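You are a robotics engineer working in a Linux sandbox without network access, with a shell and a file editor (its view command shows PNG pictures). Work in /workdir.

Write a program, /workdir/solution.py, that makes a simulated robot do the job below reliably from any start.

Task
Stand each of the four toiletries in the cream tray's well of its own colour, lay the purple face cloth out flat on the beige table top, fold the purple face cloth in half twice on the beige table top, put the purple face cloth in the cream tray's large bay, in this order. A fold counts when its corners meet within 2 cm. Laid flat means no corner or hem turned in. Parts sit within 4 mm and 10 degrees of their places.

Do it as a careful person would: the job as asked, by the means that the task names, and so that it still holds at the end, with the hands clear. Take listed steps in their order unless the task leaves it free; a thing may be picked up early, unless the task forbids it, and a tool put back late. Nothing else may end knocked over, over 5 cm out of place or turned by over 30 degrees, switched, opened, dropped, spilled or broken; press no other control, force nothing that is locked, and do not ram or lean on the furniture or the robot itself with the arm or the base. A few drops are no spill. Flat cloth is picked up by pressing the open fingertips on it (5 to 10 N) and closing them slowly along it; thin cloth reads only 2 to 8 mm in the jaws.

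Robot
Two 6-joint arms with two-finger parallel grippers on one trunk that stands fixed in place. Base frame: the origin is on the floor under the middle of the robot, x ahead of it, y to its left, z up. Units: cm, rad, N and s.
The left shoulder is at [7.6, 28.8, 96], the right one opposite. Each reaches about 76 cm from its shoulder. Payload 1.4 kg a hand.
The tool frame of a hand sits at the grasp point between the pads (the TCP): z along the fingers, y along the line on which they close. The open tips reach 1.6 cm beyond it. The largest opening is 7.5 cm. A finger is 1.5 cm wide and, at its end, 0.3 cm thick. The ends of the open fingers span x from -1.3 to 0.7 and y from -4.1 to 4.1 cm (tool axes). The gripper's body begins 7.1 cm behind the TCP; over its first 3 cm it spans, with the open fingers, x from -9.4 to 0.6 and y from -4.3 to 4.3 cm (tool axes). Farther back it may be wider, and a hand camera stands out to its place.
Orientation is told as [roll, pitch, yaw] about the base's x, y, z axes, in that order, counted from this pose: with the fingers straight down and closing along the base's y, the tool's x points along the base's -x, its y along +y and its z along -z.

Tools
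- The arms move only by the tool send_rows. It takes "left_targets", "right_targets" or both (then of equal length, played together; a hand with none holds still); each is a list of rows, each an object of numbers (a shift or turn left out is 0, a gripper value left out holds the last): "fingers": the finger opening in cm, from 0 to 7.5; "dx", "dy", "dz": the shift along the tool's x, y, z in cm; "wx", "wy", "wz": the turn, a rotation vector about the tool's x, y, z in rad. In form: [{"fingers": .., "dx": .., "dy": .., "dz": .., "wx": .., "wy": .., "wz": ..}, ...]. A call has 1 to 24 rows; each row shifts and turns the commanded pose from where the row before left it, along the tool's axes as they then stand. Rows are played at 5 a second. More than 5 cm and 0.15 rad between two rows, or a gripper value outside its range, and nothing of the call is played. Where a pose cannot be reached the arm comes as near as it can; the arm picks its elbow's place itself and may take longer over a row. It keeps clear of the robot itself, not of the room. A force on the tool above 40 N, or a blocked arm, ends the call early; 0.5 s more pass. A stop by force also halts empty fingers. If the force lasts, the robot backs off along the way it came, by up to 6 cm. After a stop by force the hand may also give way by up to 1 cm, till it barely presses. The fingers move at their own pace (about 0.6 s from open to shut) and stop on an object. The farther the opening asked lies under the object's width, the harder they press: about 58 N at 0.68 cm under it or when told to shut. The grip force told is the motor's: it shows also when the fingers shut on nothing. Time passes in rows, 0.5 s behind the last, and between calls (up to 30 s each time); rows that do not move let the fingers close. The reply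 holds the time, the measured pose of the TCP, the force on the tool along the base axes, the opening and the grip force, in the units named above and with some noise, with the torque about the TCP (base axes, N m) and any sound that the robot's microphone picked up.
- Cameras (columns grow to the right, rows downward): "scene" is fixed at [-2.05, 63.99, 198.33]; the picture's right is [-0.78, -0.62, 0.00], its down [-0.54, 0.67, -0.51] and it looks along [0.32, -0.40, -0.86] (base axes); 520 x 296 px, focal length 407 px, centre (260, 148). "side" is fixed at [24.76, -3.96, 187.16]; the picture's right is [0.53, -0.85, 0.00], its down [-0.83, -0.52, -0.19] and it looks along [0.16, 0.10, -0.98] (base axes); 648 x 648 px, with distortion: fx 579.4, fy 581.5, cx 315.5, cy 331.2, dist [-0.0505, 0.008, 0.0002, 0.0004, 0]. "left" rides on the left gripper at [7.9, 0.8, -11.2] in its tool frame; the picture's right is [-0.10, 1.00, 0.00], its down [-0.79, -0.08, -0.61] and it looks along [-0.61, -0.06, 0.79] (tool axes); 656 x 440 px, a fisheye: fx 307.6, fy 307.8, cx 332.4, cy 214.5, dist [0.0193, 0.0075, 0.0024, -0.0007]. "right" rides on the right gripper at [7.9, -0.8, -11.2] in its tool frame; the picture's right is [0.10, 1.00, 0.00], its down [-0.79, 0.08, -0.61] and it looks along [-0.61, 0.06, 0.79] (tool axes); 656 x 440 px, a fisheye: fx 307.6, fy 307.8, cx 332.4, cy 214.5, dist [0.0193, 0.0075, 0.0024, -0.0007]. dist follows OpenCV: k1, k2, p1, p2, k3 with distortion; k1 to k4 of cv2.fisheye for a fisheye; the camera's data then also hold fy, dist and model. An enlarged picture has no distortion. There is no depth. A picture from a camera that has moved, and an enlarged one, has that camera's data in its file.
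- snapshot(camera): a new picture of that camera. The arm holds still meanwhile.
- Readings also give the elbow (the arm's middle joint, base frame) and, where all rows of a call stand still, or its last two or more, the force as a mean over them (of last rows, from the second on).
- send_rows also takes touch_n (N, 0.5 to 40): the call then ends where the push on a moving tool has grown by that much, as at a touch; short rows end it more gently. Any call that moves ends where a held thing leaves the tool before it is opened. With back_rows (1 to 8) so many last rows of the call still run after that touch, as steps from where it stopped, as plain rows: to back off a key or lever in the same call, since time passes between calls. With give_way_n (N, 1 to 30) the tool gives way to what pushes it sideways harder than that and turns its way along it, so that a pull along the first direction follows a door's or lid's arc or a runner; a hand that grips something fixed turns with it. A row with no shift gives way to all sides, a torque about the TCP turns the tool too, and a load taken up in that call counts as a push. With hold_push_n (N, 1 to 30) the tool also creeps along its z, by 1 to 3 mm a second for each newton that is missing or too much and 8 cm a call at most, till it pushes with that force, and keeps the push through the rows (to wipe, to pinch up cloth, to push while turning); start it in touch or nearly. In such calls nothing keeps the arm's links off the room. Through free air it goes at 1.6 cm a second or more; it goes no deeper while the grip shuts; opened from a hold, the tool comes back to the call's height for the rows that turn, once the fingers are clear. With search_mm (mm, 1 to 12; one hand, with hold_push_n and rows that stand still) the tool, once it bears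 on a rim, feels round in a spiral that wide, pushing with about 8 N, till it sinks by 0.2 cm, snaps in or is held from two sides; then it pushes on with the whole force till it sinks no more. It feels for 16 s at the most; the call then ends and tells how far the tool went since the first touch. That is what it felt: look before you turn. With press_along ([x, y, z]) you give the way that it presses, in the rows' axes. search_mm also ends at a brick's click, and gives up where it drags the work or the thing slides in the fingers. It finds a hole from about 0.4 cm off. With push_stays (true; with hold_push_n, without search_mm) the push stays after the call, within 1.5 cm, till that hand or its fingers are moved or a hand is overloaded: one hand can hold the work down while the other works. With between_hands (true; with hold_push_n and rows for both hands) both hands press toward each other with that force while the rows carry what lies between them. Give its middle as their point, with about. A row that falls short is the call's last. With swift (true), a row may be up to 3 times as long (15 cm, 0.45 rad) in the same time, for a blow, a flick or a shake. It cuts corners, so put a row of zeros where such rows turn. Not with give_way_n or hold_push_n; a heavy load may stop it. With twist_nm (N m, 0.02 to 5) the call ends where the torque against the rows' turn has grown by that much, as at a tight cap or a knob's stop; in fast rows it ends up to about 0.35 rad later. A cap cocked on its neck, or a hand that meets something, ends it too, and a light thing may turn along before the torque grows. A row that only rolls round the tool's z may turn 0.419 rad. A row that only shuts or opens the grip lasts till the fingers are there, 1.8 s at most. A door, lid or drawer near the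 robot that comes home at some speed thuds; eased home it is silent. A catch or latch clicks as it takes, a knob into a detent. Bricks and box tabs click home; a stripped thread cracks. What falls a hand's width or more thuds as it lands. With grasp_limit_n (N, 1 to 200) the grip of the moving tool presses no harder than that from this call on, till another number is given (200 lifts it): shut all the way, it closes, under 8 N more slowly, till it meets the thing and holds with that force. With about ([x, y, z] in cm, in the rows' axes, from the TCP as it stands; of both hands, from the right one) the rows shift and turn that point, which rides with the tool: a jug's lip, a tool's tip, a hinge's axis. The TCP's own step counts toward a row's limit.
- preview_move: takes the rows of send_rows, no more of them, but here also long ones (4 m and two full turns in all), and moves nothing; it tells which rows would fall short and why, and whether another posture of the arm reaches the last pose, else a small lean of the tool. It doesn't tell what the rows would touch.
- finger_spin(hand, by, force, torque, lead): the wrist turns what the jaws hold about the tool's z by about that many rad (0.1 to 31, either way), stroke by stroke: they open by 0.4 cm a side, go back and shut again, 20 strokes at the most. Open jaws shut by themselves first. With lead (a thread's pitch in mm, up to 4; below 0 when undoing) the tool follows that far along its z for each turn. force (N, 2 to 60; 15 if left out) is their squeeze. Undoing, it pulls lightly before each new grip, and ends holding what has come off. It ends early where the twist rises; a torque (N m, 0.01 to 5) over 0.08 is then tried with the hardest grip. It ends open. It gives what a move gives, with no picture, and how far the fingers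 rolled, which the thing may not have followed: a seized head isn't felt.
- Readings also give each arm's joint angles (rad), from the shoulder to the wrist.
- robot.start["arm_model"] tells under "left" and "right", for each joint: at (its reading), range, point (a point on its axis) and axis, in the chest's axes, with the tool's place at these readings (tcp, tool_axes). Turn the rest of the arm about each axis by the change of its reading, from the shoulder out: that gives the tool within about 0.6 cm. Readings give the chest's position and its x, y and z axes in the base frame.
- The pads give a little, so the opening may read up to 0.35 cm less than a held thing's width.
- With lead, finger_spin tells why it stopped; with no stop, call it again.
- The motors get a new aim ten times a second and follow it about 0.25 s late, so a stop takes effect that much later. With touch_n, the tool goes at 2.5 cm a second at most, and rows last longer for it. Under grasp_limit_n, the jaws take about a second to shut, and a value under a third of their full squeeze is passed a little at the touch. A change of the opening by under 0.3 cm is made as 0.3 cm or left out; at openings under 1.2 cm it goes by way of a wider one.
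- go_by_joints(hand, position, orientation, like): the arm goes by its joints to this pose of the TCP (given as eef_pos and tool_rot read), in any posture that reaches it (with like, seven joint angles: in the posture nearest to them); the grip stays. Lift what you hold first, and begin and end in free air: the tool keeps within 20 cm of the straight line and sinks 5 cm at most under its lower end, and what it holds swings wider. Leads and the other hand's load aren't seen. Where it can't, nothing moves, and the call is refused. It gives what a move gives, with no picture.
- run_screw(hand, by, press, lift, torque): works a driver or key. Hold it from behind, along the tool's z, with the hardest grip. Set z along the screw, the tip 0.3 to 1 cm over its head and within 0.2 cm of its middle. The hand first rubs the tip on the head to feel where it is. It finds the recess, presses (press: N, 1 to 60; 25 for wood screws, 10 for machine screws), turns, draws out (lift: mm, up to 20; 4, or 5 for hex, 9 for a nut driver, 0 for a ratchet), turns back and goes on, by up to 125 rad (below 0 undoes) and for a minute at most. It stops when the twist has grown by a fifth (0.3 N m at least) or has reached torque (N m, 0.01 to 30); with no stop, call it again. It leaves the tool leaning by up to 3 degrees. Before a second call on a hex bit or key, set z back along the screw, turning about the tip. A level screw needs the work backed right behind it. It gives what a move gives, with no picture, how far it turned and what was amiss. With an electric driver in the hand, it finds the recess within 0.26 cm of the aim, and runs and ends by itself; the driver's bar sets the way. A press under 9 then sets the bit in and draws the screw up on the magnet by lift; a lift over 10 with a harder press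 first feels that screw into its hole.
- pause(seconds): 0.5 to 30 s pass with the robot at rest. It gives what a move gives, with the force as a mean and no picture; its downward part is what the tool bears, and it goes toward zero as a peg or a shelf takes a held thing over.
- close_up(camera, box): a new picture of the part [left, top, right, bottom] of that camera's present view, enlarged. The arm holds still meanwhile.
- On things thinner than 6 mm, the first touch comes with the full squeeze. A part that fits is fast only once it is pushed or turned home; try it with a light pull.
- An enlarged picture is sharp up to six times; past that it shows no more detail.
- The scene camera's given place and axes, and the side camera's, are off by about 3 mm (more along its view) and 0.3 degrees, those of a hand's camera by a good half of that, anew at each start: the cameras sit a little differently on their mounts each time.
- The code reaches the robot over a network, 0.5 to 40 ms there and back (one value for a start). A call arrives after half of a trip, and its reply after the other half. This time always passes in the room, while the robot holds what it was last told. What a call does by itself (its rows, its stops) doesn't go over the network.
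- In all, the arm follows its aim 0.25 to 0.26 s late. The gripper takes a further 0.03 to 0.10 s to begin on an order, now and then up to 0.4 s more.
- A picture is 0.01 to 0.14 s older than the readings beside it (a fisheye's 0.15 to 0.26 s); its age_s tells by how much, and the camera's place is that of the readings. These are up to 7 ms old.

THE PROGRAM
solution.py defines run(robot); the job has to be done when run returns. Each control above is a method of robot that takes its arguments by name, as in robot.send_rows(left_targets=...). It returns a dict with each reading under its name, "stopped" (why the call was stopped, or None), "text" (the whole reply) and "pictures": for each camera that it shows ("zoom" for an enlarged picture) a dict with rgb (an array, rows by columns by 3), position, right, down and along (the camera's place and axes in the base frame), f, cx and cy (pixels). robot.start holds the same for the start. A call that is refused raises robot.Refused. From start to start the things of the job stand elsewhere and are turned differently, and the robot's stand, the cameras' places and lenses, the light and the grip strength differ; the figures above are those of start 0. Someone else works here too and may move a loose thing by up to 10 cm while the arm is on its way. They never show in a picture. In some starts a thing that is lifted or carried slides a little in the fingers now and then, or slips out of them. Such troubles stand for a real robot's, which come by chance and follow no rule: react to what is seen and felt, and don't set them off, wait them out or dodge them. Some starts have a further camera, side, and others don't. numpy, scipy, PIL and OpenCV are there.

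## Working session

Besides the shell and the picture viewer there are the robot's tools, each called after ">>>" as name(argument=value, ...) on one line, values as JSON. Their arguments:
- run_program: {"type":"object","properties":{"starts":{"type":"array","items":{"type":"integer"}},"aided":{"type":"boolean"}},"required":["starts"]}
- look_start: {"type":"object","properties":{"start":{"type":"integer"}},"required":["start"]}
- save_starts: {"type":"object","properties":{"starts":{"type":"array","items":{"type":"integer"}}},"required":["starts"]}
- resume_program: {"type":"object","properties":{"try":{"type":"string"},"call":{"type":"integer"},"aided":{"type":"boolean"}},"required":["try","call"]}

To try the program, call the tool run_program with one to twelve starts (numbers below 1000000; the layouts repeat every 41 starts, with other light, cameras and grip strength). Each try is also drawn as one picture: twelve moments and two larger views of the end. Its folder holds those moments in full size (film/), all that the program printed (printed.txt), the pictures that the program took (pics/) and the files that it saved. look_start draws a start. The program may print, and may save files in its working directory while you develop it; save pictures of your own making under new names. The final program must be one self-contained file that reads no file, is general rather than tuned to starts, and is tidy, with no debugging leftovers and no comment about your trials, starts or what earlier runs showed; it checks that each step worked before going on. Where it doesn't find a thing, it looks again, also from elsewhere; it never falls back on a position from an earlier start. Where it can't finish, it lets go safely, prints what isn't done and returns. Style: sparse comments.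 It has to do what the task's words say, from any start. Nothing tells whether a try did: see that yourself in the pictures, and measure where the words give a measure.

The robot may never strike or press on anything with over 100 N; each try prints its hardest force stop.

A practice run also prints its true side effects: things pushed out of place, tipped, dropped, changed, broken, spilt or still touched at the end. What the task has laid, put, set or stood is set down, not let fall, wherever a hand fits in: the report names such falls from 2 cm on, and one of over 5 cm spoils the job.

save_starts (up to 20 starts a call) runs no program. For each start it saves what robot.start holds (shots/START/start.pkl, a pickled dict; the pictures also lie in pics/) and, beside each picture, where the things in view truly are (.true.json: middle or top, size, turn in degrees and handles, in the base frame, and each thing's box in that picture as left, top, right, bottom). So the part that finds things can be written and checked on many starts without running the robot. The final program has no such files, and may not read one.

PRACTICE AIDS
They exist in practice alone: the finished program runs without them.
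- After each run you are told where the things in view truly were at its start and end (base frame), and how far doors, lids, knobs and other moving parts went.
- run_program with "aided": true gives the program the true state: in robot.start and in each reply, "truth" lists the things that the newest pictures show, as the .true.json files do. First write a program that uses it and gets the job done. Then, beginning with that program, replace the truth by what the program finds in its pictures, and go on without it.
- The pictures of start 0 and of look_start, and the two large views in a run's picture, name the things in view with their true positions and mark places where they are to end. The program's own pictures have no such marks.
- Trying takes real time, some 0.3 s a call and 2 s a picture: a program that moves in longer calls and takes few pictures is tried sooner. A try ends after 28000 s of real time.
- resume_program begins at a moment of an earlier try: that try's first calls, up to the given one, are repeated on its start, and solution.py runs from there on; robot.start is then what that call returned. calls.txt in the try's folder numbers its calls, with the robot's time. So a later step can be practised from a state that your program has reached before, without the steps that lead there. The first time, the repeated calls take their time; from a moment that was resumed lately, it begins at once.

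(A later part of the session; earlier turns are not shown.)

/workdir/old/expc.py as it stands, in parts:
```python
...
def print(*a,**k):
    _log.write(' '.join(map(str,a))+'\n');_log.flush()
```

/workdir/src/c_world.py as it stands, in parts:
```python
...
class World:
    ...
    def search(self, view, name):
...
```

>>> run_program(starts=[164,166,169,171,173,177,181,183,188,193,197,204], aided=true)

```text
start 164: the program ran to its end; ended at 588 s after 331 calls; force stops 0; side effects: none; picture: runs/068_start164/film.png
truly, at the start (base frame, cm): cream shower kit tray middle [49.3, 29.2, 75.7], turned -165.0 degrees; shower gel bottle middle [41.4, -29.9, 79.8], turned -83.0 degrees; shampoo bottle middle [40.5, -22.0, 79.3], turned -83.0 degrees; hand cream jar middle [32.5, -22.9, 76.9], turned -83.0 degrees; deodorant stick middle [33.5, -30.8, 78.1], turned -83.0 degrees; purple face cloth middle [67.8, -22.4, 75.9], its own corners [[67.7, -21.0, 74.3], [76.3, -13.6, 74.3], [67.5, -33.0, 74.3], [52.9, -21.9, 74.4]], 36% lying open; beige table top top [64.5, 23.0, 74.0], turned -90.0 degrees; cream tray's large bay top [53.4, 30.3, 74.4], turned -165.0 degrees; red toiletry tray middle [37.0, -26.4, 74.6], turned -83.0 degrees; glass cleaner spray middle [47.8, -54.0, 99.0], turned -6.0 degrees; glass cleaner trigger middle [44.4, -53.6, 108.2], turned to -0.0 degrees (shut 0.0, open 20.0); sanitiser trigger middle [57.4, -52.8, 108.2], turned to -0.0 degrees (shut 0.0, open 20.0); sanitiser spray middle [60.8, -53.1, 99.0], turned -5.0 degrees
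truly, at the end (base frame, cm): cream shower kit tray middle [49.3, 29.2, 75.7], turned -165.0 degrees; shower gel bottle middle [42.6, 15.6, 79.8], turned -32.0 degrees; shampoo bottle middle [40.5, 23.0, 79.3], turned -16.0 degrees; hand cream jar middle [38.7, 30.3, 76.9], turned -5.0 degrees; deodorant stick middle [36.8, 37.6, 78.1], turned 25.0 degrees; purple face cloth middle [56.4, -9.0, 75.3], its own corners [[58.5, 5.9, 74.3], [52.7, -9.6, 76.5], [55.6, -6.4, 76.6], [56.2, 5.5, 74.7]], 30% lying open; beige table top top [64.5, 23.0, 74.0], turned -90.0 degrees; cream tray's large bay top [53.4, 30.3, 74.4], turned -165.0 degrees; glass cleaner trigger middle [44.4, -53.6, 108.2], turned to -0.0 degrees (shut 0.0, open 20.0); glass cleaner spray middle [47.8, -54.0, 99.0], turned -6.0 degrees; descaler trigger middle [45.1, -64.2, 108.2], turned to -0.0 degrees (shut 0.0, open 20.0); descaler spray middle [48.4, -63.5, 99.0], turned 13.0 degrees; red toiletry tray middle [37.0, -26.7, 74.6], turned -84.0 degrees; sanitiser trigger middle [57.4, -52.8, 108.2], turned to -0.0 degrees (shut 0.0, open 20.0); toilet gel bottle middle [49.7, -73.9, 97.4], turned 15.0 degrees
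truly, parts that move: glass cleaner trigger turns from 0 (shut) to 20 (open) degrees: -0 at the start, -0 to -0 on the way, -0 at the end; sanitiser trigger turns from 0 (shut) to 20 (open) degrees: -0 at the start, -0 to -0 on the way, -0 at the end; descaler trigger turns from 0 (shut) to 20 (open) degrees: -0 at the start, -0 to -0 on the way, -0 at the end; degreaser trigger turns from 0 (shut) to 20 (open) degrees: -0 at the start, -0 to -0 on the way, -0 at the end; bathroom cleaner trigger turns from 0 (shut) to 20 (open) degrees: -0 at the start, -0 to -0 on the way, -0 at the end
Not done: the cloth does not lie folded twice in the bay.
588.2 331 1958

start 166: the program ran to its end; ended at 747 s after 398 calls; force stops 0; side effects: none; picture: runs/068_start166/film.png
truly, at the start (base frame, cm): cream shower kit tray middle [42.5, 34.0, 75.7], turned 16.0 degrees; shower gel bottle middle [37.3, -18.2, 79.8], turned -70.0 degrees; shampoo bottle middle [34.5, -10.7, 79.3], turned -70.0 degrees; hand cream jar middle [27.0, -13.5, 76.9], turned -70.0 degrees; deodorant stick middle [29.8, -21.0, 78.1], turned -70.0 degrees; purple face cloth middle [62.3, -20.7, 75.9], its own corners [[62.7, -20.2, 74.2], [74.3, -16.3, 74.3], [59.0, -30.1, 74.3], [48.6, -16.0, 74.4]], 34% lying open; beige table top top [59.5, 28.0, 74.0], turned -90.0 degrees; cream tray's large bay top [38.4, 32.8, 74.4], turned 16.0 degrees; red toiletry tray middle [32.2, -15.9, 74.6], turned -70.0 degrees; glass cleaner spray middle [42.8, -49.0, 99.0], turned -6.0 degrees
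truly, at the end (base frame, cm): cream shower kit tray middle [42.5, 34.0, 75.7], turned 16.0 degrees; shower gel bottle middle [48.9, 47.7, 79.8], turned -176.0 degrees; shampoo bottle middle [51.0, 40.4, 79.3], turned -3.0 degrees; hand cream jar middle [53.3, 33.0, 76.9], turned -2.0 degrees; deodorant stick middle [55.2, 25.8, 78.1], turned 7.0 degrees; purple face cloth middle [49.9, -12.2, 75.6], its own corners [[43.7, -18.6, 76.7], [46.6, -10.0, 74.3], [52.2, -9.7, 74.3], [57.4, -19.1, 75.7]], 30% lying open; beige table top top [59.5, 28.0, 74.0], turned -90.0 degrees; cream tray's large bay top [38.4, 32.8, 74.4], turned 16.0 degrees; glass cleaner trigger middle [39.4, -48.6, 108.2], turned to -0.0 degrees (shut 0.0, open 20.0); glass cleaner spray middle [42.8, -49.0, 99.0], turned -6.0 degrees; descaler trigger middle [40.1, -59.2, 108.2], turned to -0.0 degrees (shut 0.0, open 20.0); descaler spray middle [43.4, -58.5, 99.0], turned 13.0 degrees; toilet gel bottle middle [44.7, -68.9, 97.4], turned 15.0 degrees; sanitiser trigger middle [52.4, -47.8, 108.2], turned to -0.0 degrees (shut 0.0, open 20.0); degreaser trigger middle [53.0, -57.6, 108.2], turned to -0.0 degrees (shut 0.0, open 20.0); sanitiser spray middle [55.8, -48.1, 99.0], turned -5.0 degrees
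truly, parts that move: sanitiser trigger turns from 0 (shut) to 20 (open) degrees: -0 at the start, -0 to -0 on the way, -0 at the end; glass cleaner trigger turns from 0 (shut) to 20 (open) degrees: -0 at the start, -0 to -0 on the way, -0 at the end; descaler trigger turns from 0 (shut) to 20 (open) degrees: -0 at the start, -0 to -0 on the way, -0 at the end; bathroom cleaner trigger turns from 0 (shut) to 20 (open) degrees: -0 at the start, -0 to -0 on the way, -0 at the end; degreaser trigger turns from 0 (shut) to 20 (open) degrees: -0 at the start, -0 to -0 on the way, -0 at the end; floor cleaner trigger turns from 0 (shut) to 20 (open) degrees: -0 at the start, -0 to -0 on the way, -0 at the end
Not done: the cloth does not lie folded twice in the bay.
747.4 398 2469

start 169: the program ran to its end; ended at 535 s after 304 calls; force stops 0; side effects: none; picture: runs/068_start169/film.png
truly, at the start (base frame, cm): cream shower kit tray middle [46.2, 29.8, 75.7], turned 10.0 degrees; shower gel bottle middle [35.5, -25.5, 79.8], turned -88.0 degrees; shampoo bottle middle [35.3, -17.5, 79.3], turned -88.0 degrees; hand cream jar middle [27.3, -17.7, 76.9], turned -88.0 degrees; deodorant stick middle [27.5, -25.7, 78.1], turned -88.0 degrees; purple face cloth middle [59.6, -20.8, 75.9], its own corners [[60.1, -19.8, 74.3], [70.1, -14.3, 74.3], [55.0, -31.6, 74.3], [45.9, -17.1, 74.4]], 34% lying open; beige table top top [59.5, 28.0, 74.0], turned -90.0 degrees; cream tray's large bay top [42.0, 29.0, 74.4], turned 10.0 degrees; glass cleaner trigger middle [39.4, -48.6, 108.2], turned to -0.0 degrees (shut 0.0, open 20.0); glass cleaner spray middle [42.8, -49.0, 99.0], turned -6.0 degrees; descaler trigger middle [40.1, -59.2,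 108.2], turned to -0.0 degrees (shut 0.0, open 20.0); descaler spray middle [43.4, -58.5, 99.0], turned 13.0 degrees; sanitiser trigger middle [52.4, -47.8, 108.2], turned to -0.0 degrees (shut 0.0, open 20.0); sanitiser spray middle [55.8, -48.1, 99.0], turned -5.0 degrees; degreaser trigger middle [53.0, -57.6, 108.2], turned to -0.0 degrees (shut 0.0, open 20.0); toilet gel bottle middle [44.7, -68.9, 97.4], turned 15.0 degrees
truly, at the end (base frame, cm): cream shower kit tray middle [45.4, 9.4, 75.7], turned 11.0 degrees; shower gel bottle middle [53.1, 22.4, 79.8], turned 24.0 degrees; shampoo bottle middle [54.4, 15.1, 79.3], turned -23.0 degrees; hand cream jar middle [56.1, 7.7, 76.9], turned -9.0 degrees; deodorant stick middle [57.4, 0.1, 78.1], turned -13.0 degrees; purple face cloth middle [35.4, 11.8, 76.5], its own corners [[34.2, 18.5, 76.9], [34.9, 17.0, 78.1], [26.9, 1.7, 76.9], [30.2, 3.3, 77.4]], 33% lying open; beige table top top [59.5, 28.0, 74.0], turned -90.0 degrees; cream tray's large bay top [41.2, 8.6, 74.4], turned 11.0 degrees; glass cleaner trigger middle [39.4, -48.6, 108.2], turned to -0.0 degrees (shut 0.0, open 20.0); glass cleaner spray middle [42.8, -49.0, 99.0], turned -6.0 degrees; descaler trigger middle [40.1, -59.2, 108.2], turned to -0.0 degrees (shut 0.0, open 20.0); descaler spray middle [43.4, -58.5, 99.0], turned 13.0 degrees; toilet gel bottle middle [44.7, -68.9, 97.4], turned 15.0 degrees; sanitiser trigger middle [52.4, -47.8, 108.2], turned to -0.0 degrees (shut 0.0, open 20.0); red toiletry tray middle [31.3, -22.1, 74.6], turned -88.0 degrees; degreaser trigger middle [53.0, -57.6, 108.2], turned to -0.0 degrees (shut 0.0, open 20.0)
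truly, parts that move: glass cleaner trigger turns from 0 (shut) to 20 (open) degrees: -0 at the start, -0 to -0 on the way, -0 at the end; descaler trigger turns from 0 (shut) to 20 (open) degrees: -0 at the start, -0 to -0 on the way, -0 at the end; sanitiser trigger turns from 0 (shut) to 20 (open) degrees: -0 at the start, -0 to -0 on the way, -0 at the end; degreaser trigger turns from 0 (shut) to 20 (open) degrees: -0 at the start, -0 to -0 on the way, -0 at the end; bathroom cleaner trigger turns from 0 (shut) to 20 (open) degrees: -0 at the start, -0 to -0 on the way, -0 at the end; floor cleaner trigger turns from 0 (shut) to 20 (open) degrees: -0 at the start, -0 to -0 on the way, -0 at the end
Not done: the cloth does not lie folded twice in the bay.
534.7 304 1766

start 171: the program ran to its end; ended at 453 s after 271 calls; force stops 0; side effects: none; picture: runs/068_start171/film.png
truly, at the start (base frame, cm): cream shower kit tray middle [40.0, 38.2, 75.7], turned 12.0 degrees; shower gel bottle middle [38.8, -13.7, 79.8], turned -67.0 degrees; shampoo bottle middle [35.6, -6.4, 79.3], turned -67.0 degrees; hand cream jar middle [28.3, -9.5, 76.9], turned -67.0 degrees; deodorant stick middle [31.4, -16.9, 78.1], turned -67.0 degrees; purple face cloth middle [62.5, -12.4, 75.8], its own corners [[62.3, -11.1, 74.3], [73.2, -6.5, 74.3], [59.2, -22.8, 74.3], [47.5, -8.0, 74.4]], 37% lying open; beige table top top [59.5, 33.0, 74.0], turned -90.0 degrees; cream tray's large bay top [35.8, 37.3, 74.4], turned 12.0 degrees; glass cleaner trigger middle [39.3, -43.8, 108.2], turned to -0.0 degrees (shut 0.0, open 20.0); glass cleaner spray middle [42.7, -43.9, 99.0], turned -2.0 degrees; descaler trigger middle [40.1, -54.2, 108.2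], turned to -0.0 degrees (shut 0.0, open 20.0); descaler spray middle [43.5, -53.5, 99.0], turned 13.0 degrees; sanitiser trigger middle [52.4, -42.8, 108.2], turned to -0.0 degrees (shut 0.0, open 20.0); degreaser trigger middle [53.0, -52.6, 108.2], turned to -0.0 degrees (shut 0.0, open 20.0); toilet gel bottle middle [44.7, -63.9, 97.4], turned 15.0 degrees; sanitiser spray middle [55.8, -43.1, 99.0], turned -5.0 degrees
truly, at the end (base frame, cm): cream shower kit tray middle [40.0, 38.5, 75.7], turned 13.0 degrees; shower gel bottle middle [47.4, 51.9, 79.8], turned 13.0 degrees; shampoo bottle middle [48.9, 44.5, 79.3], turned -166.0 degrees; hand cream jar middle [50.7, 37.0, 76.9], turned 3.0 degrees; deodorant stick middle [52.2, 29.6, 78.1], turned -6.0 degrees; purple face cloth middle [35.1, 38.7, 76.1], its own corners [[43.1, 32.9, 76.8], [41.0, 36.4, 75.3], [43.0, 34.2, 75.2], [43.7, 34.5, 76.7]], 25% lying open; beige table top top [59.5, 33.0, 74.0], turned -90.0 degrees; cream tray's large bay top [35.8, 37.6, 74.4], turned 13.0 degrees; glass cleaner trigger middle [39.3, -43.8, 108.2], turned to -0.0 degrees (shut 0.0, open 20.0); glass cleaner spray middle [42.7, -43.9, 99.0], turned -2.0 degrees; descaler trigger middle [40.1, -54.2, 108.2], turned to -0.0 degrees (shut 0.0, open 20.0); descaler spray middle [43.5, -53.5, 99.0], turned 13.0 degrees; toilet gel bottle middle [44.7, -63.9, 97.4], turned 15.0 degrees; sanitiser trigger middle [52.4, -42.8, 108.2], turned to -0.0 degrees (shut 0.0, open 20.0); degreaser trigger middle [53.0, -52.6, 108.2], turned to -0.0 degrees (shut 0.0, open 20.0); sanitiser spray middle [55.8, -43.1, 99.0], turned -5.0 degrees
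truly, parts that move: glass cleaner trigger turns from 0 (shut) to 20 (open) degrees: -0 at the start, -0 to -0 on the way, -0 at the end; descaler trigger turns from 0 (shut) to 20 (open) degrees: -0 at the start, -0 to -0 on the way, -0 at the end; sanitiser trigger turns from 0 (shut) to 20 (open) degrees: -0 at the start, -0 to -0 on the way, -0 at the end; degreaser trigger turns from 0 (shut) to 20 (open) degrees: -0 at the start, -0 to -0 on the way, -0 at the end; brown carton back bottom flap turns from 90 (shut) to 0 (open) degrees: 0 at the start, 0 to 0 on the way, 0 at the end; bathroom cleaner trigger turns from 0 (shut) to 20 (open) degrees: -0 at the start, -0 to -0 on the way, -0 at the end; floor cleaner trigger turns from 0 (shut) to 20 (open) degrees: -0 at the start, -0 to -0 on the way, -0 at the end
452.6 271 1380

start 173: the program ran to its end; ended at 201 s after 136 calls; force stops 0; side effects: none; picture: runs/068_start173/film.png
truly, at the start (base frame, cm): cream shower kit tray middle [44.1, 62.8, 75.7], turned -85.0 degrees; shower gel bottle middle [37.5, -4.1, 79.8], turned -77.0 degrees; shampoo bottle middle [35.7, 3.7, 79.3], turned -77.0 degrees; hand cream jar middle [27.9, 2.0, 76.9], turned -77.0 degrees; deodorant stick middle [29.7, -5.8, 78.1], turned -77.0 degrees; purple face cloth middle [61.4, -4.4, 75.9], its own corners [[61.4, -3.1, 74.3], [73.0, -0.1, 74.3], [56.4, -14.5, 74.3], [48.1, 2.4, 74.4]], 37% lying open; beige table top top [59.5, 43.0, 74.0], turned -90.0 degrees; cream tray's large bay top [43.7, 67.1, 74.4], turned -85.0 degrees; glass cleaner trigger middle [39.4, -33.6, 108.2], turned to -0.0 degrees (shut 0.0, open 20.0); descaler spray middle [43.5, -43.5, 99.0], turned 13.0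 degrees; glass cleaner spray middle [42.8, -34.0, 99.0], turned -6.0 degrees; toilet gel bottle middle [44.7, -53.9, 97.4], turned 15.0 degrees; sanitiser trigger middle [52.4, -32.8, 108.2], turned to -0.0 degrees (shut 0.0, open 20.0); degreaser spray middle [56.4, -42.6, 99.0], turned 0.0 degrees; sanitiser spray middle [55.8, -33.1, 99.0], turned -5.0 degrees; floor cleaner trigger middle [66.0, -41.4, 108.2], turned to -0.0 degrees (shut 0.0, open 20.0)
truly, at the end (base frame, cm): cream shower kit tray middle [44.1, 62.8, 75.7], turned -85.0 degrees; shower gel bottle middle [56.4, 53.9, 79.8], turned -2.0 degrees; shampoo bottle middle [48.8, 53.2, 79.3], turned -8.0 degrees; hand cream jar middle [41.2, 52.6, 76.9], turned 68.0 degrees; deodorant stick middle [33.5, 51.9, 78.1], turned 18.0 degrees; purple face cloth middle [61.4, -4.4, 75.9], its own corners [[61.4, -3.1, 74.3], [73.0, -0.1, 74.3], [56.4, -14.5, 74.3], [48.1, 2.4, 74.4]], 37% lying open; beige table top top [59.5, 43.0, 74.0], turned -90.0 degrees; cream tray's large bay top [43.7, 67.1, 74.4], turned -85.0 degrees; descaler trigger middle [40.2, -44.2, 108.2], turned to -0.0 degrees (shut 0.0, open 20.0); descaler spray middle [43.5, -43.5, 99.0], turned 13.0 degrees; glass cleaner trigger middle [39.4, -33.6, 108.2], turned to -0.0 degrees (shut 0.0, open 20.0); glass cleaner spray middle [42.8, -34.0, 99.0], turned -6.0 degrees; toilet gel bottle middle [44.7, -53.9, 97.4], turned 15.0 degrees; degreaser trigger middle [53.0, -42.6, 108.2], turned to -0.0 degrees (shut 0.0, open 20.0); sanitiser trigger middle [52.4, -32.8, 108.2], turned to -0.0 degrees (shut 0.0, open 20.0); degreaser spray middle [56.4, -42.6, 99.0], turned 0.0 degrees
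truly, parts that move: glass cleaner trigger turns from 0 (shut) to 20 (open) degrees: -0 at the start, -0 to -0 on the way, -0 at the end; sanitiser trigger turns from 0 (shut) to 20 (open) degrees: -0 at the start, -0 to -0 on the way, -0 at the end; floor cleaner trigger turns from 0 (shut) to 20 (open) degrees: -0 at the start, -0 to -0 on the way, -0 at the end; degreaser trigger turns from 0 (shut) to 20 (open) degrees: -0 at the start, -0 to -0 on the way, -0 at the end; bathroom cleaner trigger turns from 0 (shut) to 20 (open) degrees: -0 at the start, -0 to -0 on the way, -0 at the end; descaler trigger turns from 0 (shut) to 20 (open) degrees: -0 at the start, -0 to -0 on the way, -0 at the end
Not done: the cloth does not lie folded twice in the bay.
200.8 136 475

start 177: the program ran to its end; ended at 543 s after 319 calls; force stops 0; side effects: none; picture: runs/068_start177/film.png
truly, at the start (base frame, cm): cream shower kit tray middle [46.7, 30.0, 75.7], turned -74.0 degrees; shower gel bottle middle [39.4, -37.4, 79.8], turned -97.0 degrees; shampoo bottle middle [40.4, -29.4, 79.3], turned -97.0 degrees; hand cream jar middle [32.5, -28.5, 76.9], turned -97.0 degrees; deodorant stick middle [31.5, -36.4, 78.1], turned -97.0 degrees; purple face cloth middle [66.8, -27.0, 75.7], its own corners [[66.6, -25.2, 74.3], [76.5, -19.3, 74.3], [59.3, -32.9, 74.3], [51.4, -24.8, 74.4]], 40% lying open; beige table top top [64.5, 13.0, 74.0], turned -90.0 degrees; cream tray's large bay top [45.6, 34.2, 74.4], turned -74.0 degrees; red toiletry tray middle [35.9, -32.9, 74.6], turned -97.0 degrees
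truly, at the end (base frame, cm): cream shower kit tray middle [46.7, 30.0, 75.7], turned -74.0 degrees; shower gel bottle middle [60.5, 23.5, 79.8], turned -11.0 degrees; shampoo bottle middle [53.1, 21.4, 79.3], turned -27.0 degrees; hand cream jar middle [45.9, 19.5, 76.9], turned -80.0 degrees; deodorant stick middle [38.6, 17.4, 78.1], turned 2.0 degrees; purple face cloth middle [47.0, 35.7, 76.1], its own corners [[39.4, 39.7, 74.7], [38.6, 39.1, 75.7], [39.8, 41.3, 76.6], [39.7, 40.9, 75.9]], 25% lying open; beige table top top [64.5, 13.0, 74.0], turned -90.0 degrees; cream tray's large bay top [45.6, 34.2, 74.4], turned -74.0 degrees; red toiletry tray middle [35.5, -34.6, 74.6], turned -91.0 degrees; glass cleaner trigger middle [44.4, -63.6, 108.2], turned to -0.0 degrees (shut 0.0, open 20.0); glass cleaner spray middle [47.8, -64.0, 99.0], turned -6.0 degrees; descaler spray middle [48.4, -73.5, 99.0], turned 13.0 degrees
truly, parts that move: glass cleaner trigger turns from 0 (shut) to 20 (open) degrees: -0 at the start, -0 to -0 on the way, -0 at the end; sanitiser trigger turns from 0 (shut) to 20 (open) degrees: -0 at the start, -0 to -0 on the way, -0 at the end; descaler trigger turns from 0 (shut) to 20 (open) degrees: -0 at the start, -0 to -0 on the way, -0 at the end; bathroom cleaner trigger turns from 0 (shut) to 20 (open) degrees: -0 at the start, -0 to -0 on the way, -0 at the end; floor cleaner trigger turns from 0 (shut) to 20 (open) degrees: -0 at the start, -0 to -0 on the way, -0 at the end; degreaser trigger turns from 0 (shut) to 20 (open) degrees: -0 at the start, -0 to -0 on the way, -0 at the end
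542.6 319 1692

start 181: the program ran to its end; ended at 407 s after 233 calls; force stops 1, the hardest at 40 N; side effects: none; picture: runs/068_start181/film.png
truly, at the start (base frame, cm): cream shower kit tray middle [40.5, 57.1, 75.7], turned -99.0 degrees; shower gel bottle middle [39.2, -13.5, 79.8], turned -77.0 degrees; shampoo bottle middle [37.5, -5.7, 79.3], turned -77.0 degrees; hand cream jar middle [29.7, -7.5, 76.9], turned -77.0 degrees; deodorant stick middle [31.4, -15.3, 78.1], turned -77.0 degrees; purple face cloth middle [60.4, -5.0, 75.9], its own corners [[60.0, -4.2, 74.3], [68.4, 4.6, 74.3], [60.8, -16.6, 74.3], [45.3, -7.5, 74.5]], 36% lying open; beige table top top [59.5, 38.0, 74.0], turned -90.0 degrees; cream tray's large bay top [41.2, 61.4, 74.4], turned -99.0 degrees; red toiletry tray middle [34.5, -10.5, 74.6], turned -77.0 degrees; glass cleaner spray middle [42.8, -39.0, 99.0], turned -6.0 degrees; leaflet middle [76.8, 35.7, 87.3], turned -108.0 degrees
truly, at the end (base frame, cm): cream shower kit tray middle [40.5, 57.1, 75.7], turned -99.0 degrees; shower gel bottle middle [50.3, 45.4, 79.8], turned -5.0 degrees; shampoo bottle middle [42.8, 46.6, 79.3], turned -4.0 degrees; hand cream jar middle [35.3, 47.9, 76.9], turned 57.0 degrees; deodorant stick middle [27.6, 49.0, 78.1], turned 40.0 degrees; purple face cloth middle [42.9, 61.3, 76.1], its own corners [[40.0, 67.9, 74.9], [36.7, 67.1, 75.5], [39.0, 69.7, 77.7], [38.4, 69.3, 76.8]], 26% lying open; beige table top top [59.5, 38.0, 74.0], turned -90.0 degrees; cream tray's large bay top [41.2, 61.4, 74.4], turned -99.0 degrees; descaler trigger middle [40.2, -49.2, 108.2], turned to -0.0 degrees (shut 0.0, open 20.0); glass cleaner trigger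 middle [39.4, -38.6, 108.2], turned to -0.0 degrees (shut 0.0, open 20.0); descaler spray middle [43.5, -48.5, 99.0], turned 13.0 degrees; glass cleaner spray middle [42.8, -39.0, 99.0], turned -6.0 degrees; toilet gel bottle middle [44.7, -58.9, 97.4], turned 15.0 degrees; degreaser trigger middle [53.0, -47.6, 108.2], turned to -0.0 degrees (shut 0.0, open 20.0); sanitiser trigger middle [52.4, -37.8, 108.2], turned to -0.0 degrees (shut 0.0, open 20.0); degreaser spray middle [56.4, -47.6, 99.0], turned 0.0 degrees
truly, parts that move: sanitiser trigger turns from 0 (shut) to 20 (open) degrees: -0 at the start, -0 to -0 on the way, -0 at the end; glass cleaner trigger turns from 0 (shut) to 20 (open) degrees: -0 at the start, -0 to -0 on the way, -0 at the end; degreaser trigger turns from 0 (shut) to 20 (open) degrees: -0 at the start, -0 to -0 on the way, -0 at the end; descaler trigger turns from 0 (shut) to 20 (open) degrees: -0 at the start, -0 to -0 on the way, -0 at the end; bathroom cleaner trigger turns from 0 (shut) to 20 (open) degrees: -0 at the start, -0 to -0 on the way, -0 at the end
406.5 233 1357

start 183: the program ran to its end; ended at 511 s after 300 calls; force stops 0; side effects: none; picture: runs/068_start183/film.png
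truly, at the start (base frame, cm): cream shower kit tray middle [35.1, 59.0, 75.7], turned -78.0 degrees; shower gel bottle middle [33.7, -17.7, 79.8], turned -96.0 degrees; shampoo bottle middle [34.5, -9.7, 79.3], turned -96.0 degrees; hand cream jar middle [26.5, -8.9, 76.9], turned -96.0 degrees; deodorant stick middle [25.7, -16.9, 78.1], turned -96.0 degrees; purple face cloth middle [53.9, -16.3, 75.9], its own corners [[53.8, -14.9, 74.3], [63.9, -9.1, 74.3], [51.6, -27.5, 74.3], [39.5, -13.4, 74.4]], 35% lying open; beige table top top [54.5, 33.0, 74.0], turned -90.0 degrees; cream tray's large bay top [34.2, 63.2, 74.4], turned -78.0 degrees; red toiletry tray middle [30.1, -13.3, 74.6], turned -96.0 degrees; glass cleaner spray middle [37.8, -44.0, 99.0], turned -6.0 degrees
truly, at the end (base frame, cm): cream shower kit tray middle [35.1, 59.0, 75.7], turned -78.0 degrees; shower gel bottle middle [48.4, 51.7, 79.8], turned -10.0 degrees; shampoo bottle middle [41.0, 50.0, 79.3], turned -16.0 degrees; hand cream jar middle [33.6, 48.4, 76.9], turned 74.0 degrees; deodorant stick middle [26.2, 46.8, 78.1], turned 71.0 degrees; purple face cloth middle [42.9, 6.1, 74.4], its own corners [[57.4, -8.6, 74.4], [57.5, 20.4, 74.3], [28.2, 20.5, 74.3], [28.5, -6.0, 74.3]], 96% lying open; beige table top top [54.5, 33.0, 74.0], turned -90.0 degrees; cream tray's large bay top [34.2, 63.2, 74.4], turned -78.0 degrees; glass cleaner trigger middle [34.4, -43.6, 108.2], turned to -0.0 degrees (shut 0.0, open 20.0); glass cleaner spray middle [37.8, -44.0, 99.0], turned -6.0 degrees; descaler trigger middle [35.1, -54.2, 108.2], turned to -0.0 degrees (shut 0.0, open 20.0); descaler spray middle [38.5, -53.5, 99.0], turned 13.0 degrees; toilet gel bottle middle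 [39.7, -63.9, 97.4], turned 15.0 degrees; sanitiser trigger middle [47.4, -42.8, 108.2], turned to -0.0 degrees (shut 0.0, open 20.0); degreaser trigger middle [48.0, -52.6, 108.2], turned to -0.0 degrees (shut 0.0, open 20.0); sanitiser spray middle [50.8, -43.1, 99.0], turned -5.0 degrees
truly, parts that move: sanitiser trigger turns from 0 (shut) to 20 (open) degrees: -0 at the start, -0 to -0 on the way, -0 at the end; bathroom cleaner trigger turns from 0 (shut) to 20 (open) degrees: -0 at the start, -0 to -0 on the way, -0 at the end; glass cleaner trigger turns from 0 (shut) to 20 (open) degrees: -0 at the start, -0 to -0 on the way, -0 at the end; degreaser trigger turns from 0 (shut) to 20 (open) degrees: -0 at the start, -0 to -0 on the way, -0 at the end; brown carton left bottom flap turns from 90 (shut) to 0 (open) degrees: 0 at the start, 0 to 0 on the way, 0 at the end; brown carton front bottom flap turns from 90 (shut) to 0 (open) degrees: 0 at the start, 0 to 0 on the way, 0 at the end; descaler trigger turns from 0 (shut) to 20 (open) degrees: -0 at the start, -0 to -0 on the way, -0 at the end; brown carton back bottom flap turns from 90 (shut) to 0 (open) degrees: 0 at the start, 0 to 0 on the way, 0 at the end
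Not done: the cloth does not lie folded twice in the bay.
511.4 300 1748

start 188: the program ran to its end; ended at 1454 s after 761 calls; force stops 0; side effects: none; picture: runs/068_start188/film.png
truly, at the start (base frame, cm): cream shower kit tray middle [42.9, 50.1, 75.7], turned 179.0 degrees; shower gel bottle middle [34.7, -17.3, 79.8], turned -76.0 degrees; shampoo bottle middle [32.8, -9.5, 79.3], turned -76.0 degrees; hand cream jar middle [25.0, -11.4, 76.9], turned -76.0 degrees; deodorant stick middle [27.0, -19.2, 78.1], turned -76.0 degrees; purple face cloth middle [52.8, -20.1, 75.5], its own corners [[52.5, -18.2, 74.3], [64.1, -14.1, 74.3], [47.7, -28.3, 68.8], [38.3, -15.2, 75.8]], 40% lying open; beige table top top [54.5, 33.0, 74.0], turned -90.0 degrees; cream tray's large bay top [47.2, 50.0, 74.4], turned 179.0 degrees; red toiletry tray middle [29.9, -14.4, 74.6], turned -76.0 degrees; glass cleaner spray middle [37.8, -44.0, 99.0], turned -6.0 degrees; glass cleaner trigger middle [34.4, -43.6, 108.2], turned to -0.0 degrees (shut 0.0, open 20.0)
truly, at the end (base frame, cm): cream shower kit tray middle [42.9, 50.1, 75.7], turned 179.0 degrees; shower gel bottle middle [46.4, 14.2, 76.1], turned 14.0 degrees; shampoo bottle middle [38.0, 8.9, 75.7], turned -105.0 degrees; hand cream jar middle [33.0, 54.2, 76.9], turned -11.0 degrees; deodorant stick middle [52.0, 20.5, 75.4], turned -51.0 degrees; purple face cloth middle [47.5, 1.8, 75.1], its own corners [[33.1, 14.0, 74.8], [37.0, -7.3, 74.3], [55.5, -11.0, 74.3], [59.1, 17.4, 74.3]], 81% lying open; beige table top top [54.5, 33.0, 74.0], turned -90.0 degrees; cream tray's large bay top [47.2, 50.0, 74.4], turned 179.0 degrees; glass cleaner trigger middle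 [34.4, -43.6, 108.2], turned to -0.0 degrees (shut 0.0, open 20.0); glass cleaner spray middle [37.8, -44.0, 99.0], turned -6.0 degrees; descaler trigger middle [35.1, -54.2, 108.2], turned to -0.0 degrees (shut 0.0, open 20.0); descaler spray middle [38.5, -53.5, 99.0], turned 13.0 degrees; toilet gel bottle middle [39.7, -63.9, 97.4], turned 15.0 degrees; sanitiser trigger middle [47.4, -42.8, 108.2], turned to -0.0 degrees (shut 0.0, open 20.0); degreaser trigger middle [48.0, -52.6, 108.2], turned to -0.0 degrees (shut 0.0, open 20.0); sanitiser spray middle [50.8, -43.1, 99.0], turned -5.0 degrees
truly, parts that move: glass cleaner trigger turns from 0 (shut) to 20 (open) degrees: -0 at the start, -0 to -0 on the way, -0 at the end; sanitiser trigger turns from 0 (shut) to 20 (open) degrees: -0 at the start, -0 to -0 on the way, -0 at the end; bathroom cleaner trigger turns from 0 (shut) to 20 (open) degrees: -0 at the start, -0 to -0 on the way, -0 at the end; degreaser trigger turns from 0 (shut) to 20 (open) degrees: -0 at the start, -0 to -0 on the way, -0 at the end; descaler trigger turns from 0 (shut) to 20 (open) degrees: -0 at the start, -0 to -0 on the way, -0 at the end
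Not done: the cloth does not lie folded twice in the bay.
Not done: not seen standing in its well: blue, green, orange
1454.0 761 4243

start 193: the program ran to its end; ended at 928 s after 467 calls; force stops 2, the hardest at 42 N; side effects: none; picture: runs/068_start193/film.png
truly, at the start (base frame, cm): cream shower kit tray middle [36.1, 52.0, 75.7], turned -80.0 degrees; shower gel bottle middle [30.1, -16.9, 79.8], turned -92.0 degrees; shampoo bottle middle [30.4, -8.9, 79.3], turned -92.0 degrees; hand cream jar middle [22.4, -8.7, 76.9], turned -92.0 degrees; deodorant stick middle [22.1, -16.6, 78.1], turned -92.0 degrees; purple face cloth middle [55.7, -5.7, 76.0], its own corners [[55.8, -4.8, 74.3], [66.9, -1.1, 74.3], [49.0, -18.3, 74.3], [42.4, 0.3, 74.4]], 35% lying open; beige table top top [54.5, 33.0, 74.0], turned -90.0 degrees; cream tray's large bay top [35.3, 56.2, 74.4], turned -80.0 degrees; red toiletry tray middle [26.2, -12.8, 74.6], turned -92.0 degrees; glass cleaner spray middle [37.8, -44.0, 99.0], turned -6.0 degrees
truly, at the end (base frame, cm): cream shower kit tray middle [35.3, 52.6, 75.7], turned -82.0 degrees; shower gel bottle middle [48.0, 44.1, 79.8], turned 98.0 degrees; shampoo bottle middle [40.4, 43.2, 79.3], turned -14.0 degrees; hand cream jar middle [32.9, 42.1, 76.9], turned -10.0 degrees; deodorant stick middle [25.4, 41.2, 78.1], turned -179.0 degrees; purple face cloth middle [35.8, 57.1, 76.0], its own corners [[28.5, 63.1, 77.3], [28.2, 63.5, 76.5], [28.4, 63.2, 75.4], [29.7, 61.9, 74.9]], 26% lying open; beige table top top [54.5, 33.0, 74.0], turned -90.0 degrees; cream tray's large bay top [34.7, 56.8, 74.4], turned -82.0 degrees; glass cleaner trigger middle [34.4, -43.6, 108.2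], turned to -0.0 degrees (shut 0.0, open 20.0); glass cleaner spray middle [37.8, -44.0, 99.0], turned -6.0 degrees; descaler trigger middle [35.1, -54.2, 108.2], turned to -0.0 degrees (shut 0.0, open 20.0); descaler spray middle [38.5, -53.5, 99.0], turned 13.0 degrees; toilet gel bottle middle [39.7, -63.9, 97.4], turned 15.0 degrees; sanitiser trigger middle [47.4, -42.8, 108.2], turned to -0.0 degrees (shut 0.0, open 20.0); degreaser trigger middle [48.0, -52.6, 108.2], turned to -0.0 degrees (shut 0.0, open 20.0); sanitiser spray middle [50.8, -43.1, 99.0], turned -5.0 degrees
truly, parts that move: sanitiser trigger turns from 0 (shut) to 20 (open) degrees: -0 at the start, -0 to -0 on the way, -0 at the end; bathroom cleaner trigger turns from 0 (shut) to 20 (open) degrees: -0 at the start, -0 to -0 on the way, -0 at the end; glass cleaner trigger turns from 0 (shut) to 20 (open) degrees: -0 at the start, -0 to -0 on the way, -0 at the end; degreaser trigger turns from 0 (shut) to 20 (open) degrees: -0 at the start, -0 to -0 on the way, -0 at the end; descaler trigger turns from 0 (shut) to 20 (open) degrees: -0 at the start, -0 to -0 on the way, -0 at the end; floor cleaner trigger turns from 0 (shut) to 20 (open) degrees: -0 at the start, -0 to -0 on the way, -0 at the end
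928.4 467 2877

start 197: the program did not end by itself; ended at 336 s after 214 calls; force stops 0; side effects: none; picture: runs/068_start197/film.png
truly, at the start (base frame, cm): cream shower kit tray middle [41.9, 42.3, 75.7], turned 73.0 degrees; shower gel bottle middle [34.7, -25.3, 79.8], turned -96.0 degrees; shampoo bottle middle [35.6, -17.3, 79.3], turned -96.0 degrees; hand cream jar middle [27.6, -16.5, 76.9], turned -96.0 degrees; deodorant stick middle [26.8, -24.5, 78.1], turned -96.0 degrees; purple face cloth middle [62.0, -15.3, 76.1], its own corners [[62.0, -15.1, 74.2], [73.0, -12.3, 74.3], [56.4, -25.1, 74.3], [49.7, -7.8, 74.4]], 33% lying open; beige table top top [59.5, 28.0, 74.0], turned -90.0 degrees; cream tray's large bay top [40.6, 38.1, 74.4], turned 73.0 degrees; glass cleaner trigger middle [39.4, -48.6, 108.2], turned to -0.0 degrees (shut 0.0, open 20.0); glass cleaner spray middle [42.8, -49.0, 99.0], turned -6.0 degrees; descaler trigger middle [40.1, -59.2, 108.2], turned to -0.0 degrees (shut 0.0, open 20.0); descaler spray middle [43.4, -58.5, 99.0], turned 13.0 degrees; sanitiser trigger middle [52.4, -47.8, 108.2], turned to -0.0 degrees (shut 0.0, open 20.0); sanitiser spray middle [55.8, -48.1, 99.0], turned -5.0 degrees; degreaser trigger middle [53.0, -57.6, 108.2], turned to -0.0 degrees (shut 0.0, open 20.0); toilet gel bottle middle [44.7, -68.9, 97.4], turned 15.0 degrees
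truly, at the end (base frame, cm): cream shower kit tray middle [41.9, 42.3, 75.7], turned 73.0 degrees; shower gel bottle middle [33.9, 55.1, 79.8], turned 28.0 degrees; shampoo bottle middle [41.3, 53.0, 79.3], turned -4.0 degrees; hand cream jar middle [48.5, 50.7, 76.9], turned 40.0 degrees; deodorant stick middle [55.8, 48.5, 78.1], turned -6.0 degrees; purple face cloth middle [40.2, -2.1, 75.2], its own corners [[33.3, -9.5, 75.7], [34.0, -7.8, 74.3], [33.7, -9.6, 74.7], [34.4, -10.0, 74.9]], 27% lying open; beige table top top [59.5, 28.0, 74.0], turned -90.0 degrees; cream tray's large bay top [40.7, 38.2, 74.4], turned 73.0 degrees; red toiletry tray middle [31.2, -20.9, 74.6], turned -96.0 degrees; glass cleaner trigger middle [39.4, -48.6, 108.2], turned to -0.0 degrees (shut 0.0, open 20.0); glass cleaner spray middle [42.8, -49.0, 99.0], turned -6.0 degrees; descaler trigger middle [40.1, -59.2, 108.2], turned to -0.0 degrees (shut 0.0, open 20.0); descaler spray middle [43.4, -58.5, 99.0], turned 13.0 degrees; toilet gel bottle middle [44.7, -68.9, 97.4], turned 15.0 degrees; sanitiser trigger middle [52.4, -47.8, 108.2], turned to -0.0 degrees (shut 0.0, open 20.0); degreaser trigger middle [53.0, -57.6, 108.2], turned to -0.0 degrees (shut 0.0, open 20.0)
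truly, parts that move: glass cleaner trigger turns from 0 (shut) to 20 (open) degrees: -0 at the start, -0 to -0 on the way, -0 at the end; descaler trigger turns from 0 (shut) to 20 (open) degrees: -0 at the start, -0 to -0 on the way, -0 at the end; sanitiser trigger turns from 0 (shut) to 20 (open) degrees: -0 at the start, -0 to -0 on the way, -0 at the end; degreaser trigger turns from 0 (shut) to 20 (open) degrees: -0 at the start, -0 to -0 on the way, -0 at the end; bathroom cleaner trigger turns from 0 (shut) to 20 (open) degrees: -0 at the start, -0 to -0 on the way, -0 at the end

start 204: the program ran to its end; ended at 638 s after 358 calls; force stops 0; side effects: none; picture: runs/068_start204/film.png
truly, at the start (base frame, cm): cream shower kit tray middle [49.5, 24.3, 75.7], turned 78.0 degrees; shower gel bottle middle [40.6, -29.3, 79.8], turned -87.0 degrees; shampoo bottle middle [40.2, -21.3, 79.3], turned -87.0 degrees; hand cream jar middle [32.2, -21.7, 76.9], turned -87.0 degrees; deodorant stick middle [32.6, -29.7, 78.1], turned -87.0 degrees; purple face cloth middle [65.8, -18.9, 75.9], its own corners [[65.3, -17.5, 74.3], [74.9, -10.8, 74.3], [64.9, -31.8, 74.3], [50.3, -19.4, 74.4]], 38% lying open; beige table top top [64.5, 23.0, 74.0], turned -90.0 degrees; cream tray's large bay top [48.6, 20.1, 74.4], turned 78.0 degrees; red toiletry tray middle [36.4, -25.5, 74.6], turned -87.0 degrees; glass cleaner spray middle [47.8, -54.0, 99.0], turned -6.0 degrees; glass cleaner trigger middle [44.4, -53.6, 108.2], turned to -0.0 degrees (shut 0.0, open 20.0); sanitiser trigger middle [57.4, -52.8, 108.2], turned to -0.0 degrees (shut 0.0, open 20.0); sanitiser spray middle [60.8, -53.1, 99.0], turned -5.0 degrees; descaler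 spray middle [48.4, -63.5, 99.0], turned 13.0 degrees
truly, at the end (base frame, cm): cream shower kit tray middle [49.5, 24.3, 75.7], turned 78.0 degrees; shower gel bottle middle [40.6, 36.5, 79.8], turned 19.0 degrees; shampoo bottle middle [48.0, 34.8, 79.3], turned -3.0 degrees; hand cream jar middle [55.4, 33.3, 76.9], turned 54.0 degrees; deodorant stick middle [62.8, 31.6, 78.1], turned 21.0 degrees; purple face cloth middle [42.4, -7.7, 74.5], its own corners [[29.3, -21.0, 74.7], [55.0, -23.1, 74.3], [57.2, 5.6, 75.1], [27.9, 6.7, 74.3]], 88% lying open; beige table top top [64.5, 23.0, 74.0], turned -90.0 degrees; cream tray's large bay top [48.6, 20.1, 74.4], turned 78.0 degrees; glass cleaner trigger middle [44.4, -53.6, 108.2], turned to -0.0 degrees (shut 0.0, open 20.0); glass cleaner spray middle [47.8, -54.0, 99.0], turned -6.0 degrees; descaler trigger middle [45.1, -64.2, 108.2], turned to -0.0 degrees (shut 0.0, open 20.0); descaler spray middle [48.4, -63.5, 99.0], turned 13.0 degrees; red toiletry tray middle [36.6, -26.1, 74.6], turned -87.0 degrees; sanitiser trigger middle [57.4, -52.8, 108.2], turned to -0.0 degrees (shut 0.0, open 20.0); toilet gel bottle middle [49.7, -73.9, 97.4], turned 15.0 degrees
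truly, parts that move: glass cleaner trigger turns from 0 (shut) to 20 (open) degrees: -0 at the start, -0 to -0 on the way, -0 at the end; sanitiser trigger turns from 0 (shut) to 20 (open) degrees: -0 at the start, -0 to -0 on the way, -0 at the end; descaler trigger turns from 0 (shut) to 20 (open) degrees: -0 at the start, -0 to -0 on the way, -0 at the end; degreaser trigger turns from 0 (shut) to 20 (open) degrees: -0 at the start, -0 to -0 on the way, -0 at the end; bathroom cleaner trigger turns from 0 (shut) to 20 (open) degrees: -0 at the start, -0 to -0 on the way, -0 at the end
Not done: the cloth does not lie folded twice in the bay.
637.5 358 2151
```

```bash
cd /workdir; cat > dev/story.py <<'E'
"""story.py RUN..: one short line per cloth step"""
import sys,re
for r in sys.argv[1:]:
    out=[];cur=''
    for l in open('/workdir/runs/%s/log.txt'%r):
        t=l.split()[0] if l.split() else ''
        if 'BOTTLES' in l: out.append('B@%s'%t)
        elif 'OUTLINE' in l: m=re.search(r'OUTLINE (\d+) seen (\S+) area (\S+) open (\S+)',l); cur='o%s:%s'%(m[1],m[4])+('' if float(m[2])>.93 else '(seen%s)'%m[2])
        elif 'STAGE' in l: m=re.search(r'STAGE (\d+) (\S+) (\S+)',l); out.append('|%s f%s/%s'%(cur,m[2],m[3][0]))
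        elif ' FOLD 1' in l: out.append(re.sub(r', 7\d\.\d','',l.split('FOLD 1')[1].split('hems')[0]).replace(' ',''))
        elif ' FOLD 2' in l: out.append(re.sub(r', 7\d\.\d','',l.split('L2..4')[1]).replace(' ','').replace('spread','=').strip())
        elif 'TROUBLE' in l: out.append('T(%s)'%' '.join(l.split()[3:])[:48])
        elif ' PINCH' in l: out.append('P'+','.join(a+b for a,b in re.findall(r"\('(\w)', ([\d.]+)",l)))
        elif ' SCOOP' in l: out.append('S'+','.join(a+b for a,b in re.findall(r"\('(\w)', ([\d.]+)",l)))
        elif ' rim ' in l: out.append('rim')
    print(r[4:],' '.join(out),'\n')
E
python3 dev/story.py $(ls runs | grep ^068)
```

```text
start164 B@192.7 |o1:0.36 f0/N rim |o3:0.36 f0/N rim |o5:0.36 f0/N Pr0.0 Pr0.67 |o8:0.52 f0/N Pr0.36 |o10:0.69 f0/N Pl0.45,r0.67 T(the cloth has left the fingers) |o13:0.27 f0/N Pl0.39,r0.34 |o16:0.6 f0/N Pl0.34,r0.06 Pr0.48 |o20:1.0 f0/0 Pl0.39,r0.39 |o21:0.52 f1/N [[-1.5,-2.2],[0.0,-2.2]] Pr0.73 |o23:0.26(seen0.93) f0/N T(the cloth has shifted) |o26:0.26 f0/N Pl0.5,r0.7 |o29:0.29 f0/N Pl0.42,r0.0 T(the cloth has shifted) rim 

start166 T(the blue one does not go into its well) T(the blue one does not go into its well) T(the blue one does not go into its well) T(the load has slid in the fingers) B@332.4 |o1:0.34 f0/N rim |o2:0.34 f0/N Pr0.5 |o4:0.49 f0/N Pl0.43,r0.54 T(the cloth has left the fingers) |o7:0.29 f0/N Pr0.21 T(the cloth has left the fingers) |o9:0.29 f0/N Pr0.35 |o11:0.42 f0/N Pr0.35 |o13:0.36 f0/N Pl0.69 |o15:0.32 f0/N Pr0.48 |o17:0.38 f0/N Pl0.37,r0.38 |o20:0.89 f0/N Pl0.35,r0.32 |o23:0.92 f0/N Pl0.0,r0.66 Pl0.51 |o27:0.84 f0/N Pl0.58,r0.69 T(the cloth has left the fingers) rim 

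start169 B@178.0 |o1:0.34 f0/N rim |o2:0.34 f0/N Pr0.52 |o4:0.52 f0/1 Pl0.43,r0.42 |o7:0.75 f0/N Pl0.37 |o9:0.76 f0/N Pl0.4,r0.48 |o12:1.0 f0/0 Pl0.0,r0.38 T(the fingers catch no cloth) |o13:0.97 f1/N [[-29.2,-0.6],[-26.4,-0.9]] Pl0.65,r0.61 |o16:0.88 f0/N Pl0.37,r0.22 |o19:1.0 f0/0 Pl0.0,r0.38 T(the fingers catch no cloth) |o20:0.98 f1/0 [[-28.9,-0.3],[-27.8,-0.5]] Pl0.37,r0.58 |o21:0.51 f1/1 [[-1.8,-1.3],[-1.5,-1.5]] Sl0.7 |o24:0.52 f2/N [[-1.2,1.6],[-2.8,-27.6],[-1.1,-29.1]]=30.7 Pr0.79 rim 

start171 T(the orange one has moved) B@209.8 |o1:0.37 f0/N rim |o2:0.37 f0/N Pl0.27,r0.51 |o5:0.92 f0/N Pl0.24,r0.38 |o8:1.0 f0/0 Pl0.38,r0.38 |o9:0.51 f1/1 [[-0.0,-1.6],[-0.4,-1.8]] Sl0.62 |o12:0.27 f2/2 [[-0.4,1.8],[0.5,2.3],[-0.3,1.5]]=2.4 Sl1.11 |o14:0.25 f2/N [[2.0,2.2],[2.7,1.9],[2.1,3.5]]=4.1 rim 

start173 B@194.0 T(no free way for the right hand) T(no free way for the right hand) T(no free way for the right hand) T(no free way for the right hand) T(no free way for the right hand) T(no free way for the right hand) T(no free way for the right hand) T(no free way for the right hand) T(no free way for the right hand) T(no free way for the right hand) T(no free way for the right hand) T(no free way for the right hand) 

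start177 B@239.9 |o1:0.4 f0/N Pr0.24 |o3:0.67 f0/N rim |o4:0.67 f0/N Pl0.36,r0.72 |o7:0.96 f0/0 Pl0.28,r0.18 T(the cloth has left the fingers) |o8:0.95 f1/N [[-24.8,2.5],[-29.1,3.0]] Pl0.56,r0.6 T(the cloth has left the fingers) |o11:0.96 f0/N Pl0.36,r0.6 T(the cloth has left the fingers) |o14:0.54 f0/N Pl0.38,r0.36 |o17:1.0 f0/0 Pl0.32,r0.26 |o18:0.53 f1/1 [[1.3,1.2],[1.4,0.7]] Sr0.7 |o21:0.28 f2/2 [[1.2,1.2],[1.6,1.6],[-0.4,-0.3]]=2.8 Sl0.84 |o25:0.25 f2/2 [[0.3,1.2],[0.4,1.6],[-0.8,-0.6]]=2.5 

start181 B@160.8 |o1:0.36 f0/N rim |o2:0.36 f0/N Pl0.46,r0.3 |o5:0.76 f0/N Pl0.32,r0.32 |o8:1.0 f0/0 Pl0.37,r0.39 |o9:0.53 f1/1 [[1.3,0.9],[1.6,0.6]] Sl0.64 |o12:0.28 f2/2 [[1.4,0.7],[2.4,1.1],[-0.8,-1.4]]=4.1 Sl1.1 |o15:0.26 f2/2 [[-1.6,1.4],[-1.0,1.8],[-3.3,-0.8]]=3.5 rim 

start183 B@170.9 |o1:0.35 f0/N rim |o2:0.35 f0/N Pl0.38,r0.0 Pr0.32 |o6:0.76 f0/N T(a hand falls short: row 1 (row 1: the arm would ) |o7:0.76 f0/N T(a hand falls short: row 1 (row 1: the arm would ) |o8:0.76 f0/N T(a hand falls short: row 1 (row 1: the arm would ) |o9:0.76 f0/N T(a hand falls short: row 1 (row 1: the arm would ) |o10:0.76 f0/N Pl0.32 |o12:0.3 f0/N Pl0.67,r0.26 |o15:0.66 f0/N Pl0.61,r0.35 T(the cloth has left the fingers) |o18:0.27 f0/N Pl0.29 |o20:0.3 f0/N Pl0.58,r0.38 |o23:0.69 f0/N Pl0.74,r0.48 rim 

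start188 T(the green one does not go into its well) T(the orange one does not go into its well) T(the blue one does not go into its well) T(the load has slid in the fingers) B@1048.2 |o1:0.4 f0/N rim |o2:0.41 f0/N Pr0.62 |o5:0.56 f0/N Pr0.36 |o8:0.39 f0/N T(the cloth has shifted) |o10:0.39 f0/N T(the cloth has shifted) |o13:0.39 f0/N T(the cloth has shifted) |o16:0.39 f0/N Pl0.82 |o20:0.22(seen0.92) f0/N Pl0.24,r0.36 |o23:0.69 f0/N Pl0.24,r0.24 |o26:0.68 f0/N Pl0.24,r0.22 |o29:0.89 f0/N Pl0.4,r0.0 Pr0.36 |o33:0.79 f0/N Pl0.24,r0.34 rim 

start193 T(met something at the pink one) T(met something at the green one) T(the green one does not go into its well) T(the green one has moved) T(the blue one is not where it was) B@551.4 |o1:0.35 f0/N rim |o2:0.35 f0/N Pl0.57,r0.51 |o5:0.71 f0/N Pl0.0 Pl0.36 |o8:0.49 f0/N Pl0.87,r0.33 |o11:0.71 f0/N Pl0.63,r0.45 |o14:1.0 f0/0 Pl0.57,r0.39 |o15:0.51 f1/1 [[0.1,1.8],[-0.7,1.8]] Sr0.69 |o18:0.27 f2/2 [[0.1,1.8],[0.9,2.3],[1.1,1.9]]=2.5 Sl1.11 |o21:0.26 f2/2 [[-1.3,1.3],[-1.5,1.6],[-1.2,1.2]]=2.2 rim 

start197 B@229.3 |o1:0.33 f0/N Pl0.31,r0.17 |o4:0.99 f0/0 Pl0.53,r0.39 |o5:0.52 f1/1 [[0.4,-1.9],[-0.4,-1.8]] Sl0.42 |o8:0.27 f2/2 [[-0.3,1.8],[0.4,2.2],[-0.7,1.7]]=2.2 

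start204 B@263.8 |o1:0.38 f0/N rim |o2:0.38 f0/N Pr0.56 |o4:0.55 f0/N Pl0.41,r0.32 |o7:1.0 f0/0 Pl0.34,r0.0 T(the fingers catch no cloth) |o8:0.96 f1/0 [[-28.4,-0.7],[-28.0,-0.9]] Pl0.47,r0.52 |o9:0.52 f1/N [[-0.8,-2.8],[2.0,-2.6]] Pl0.68,r0.68 |o12:0.51 f0/N Pl0.38,r0.45 |o15:0.54 f0/N Pl0.52,r0.58 T(the cloth has left the fingers) |o18:0.53 f0/N Pl0.32,r0.41 T(the cloth has left the fingers) |o21:0.49 f0/N Pl0.0 Pl0.59 |o24:0.28 f0/N Pl0.43,r0.38 |o27:0.93 f0/N Pl0.23,r0.32 rim 
```

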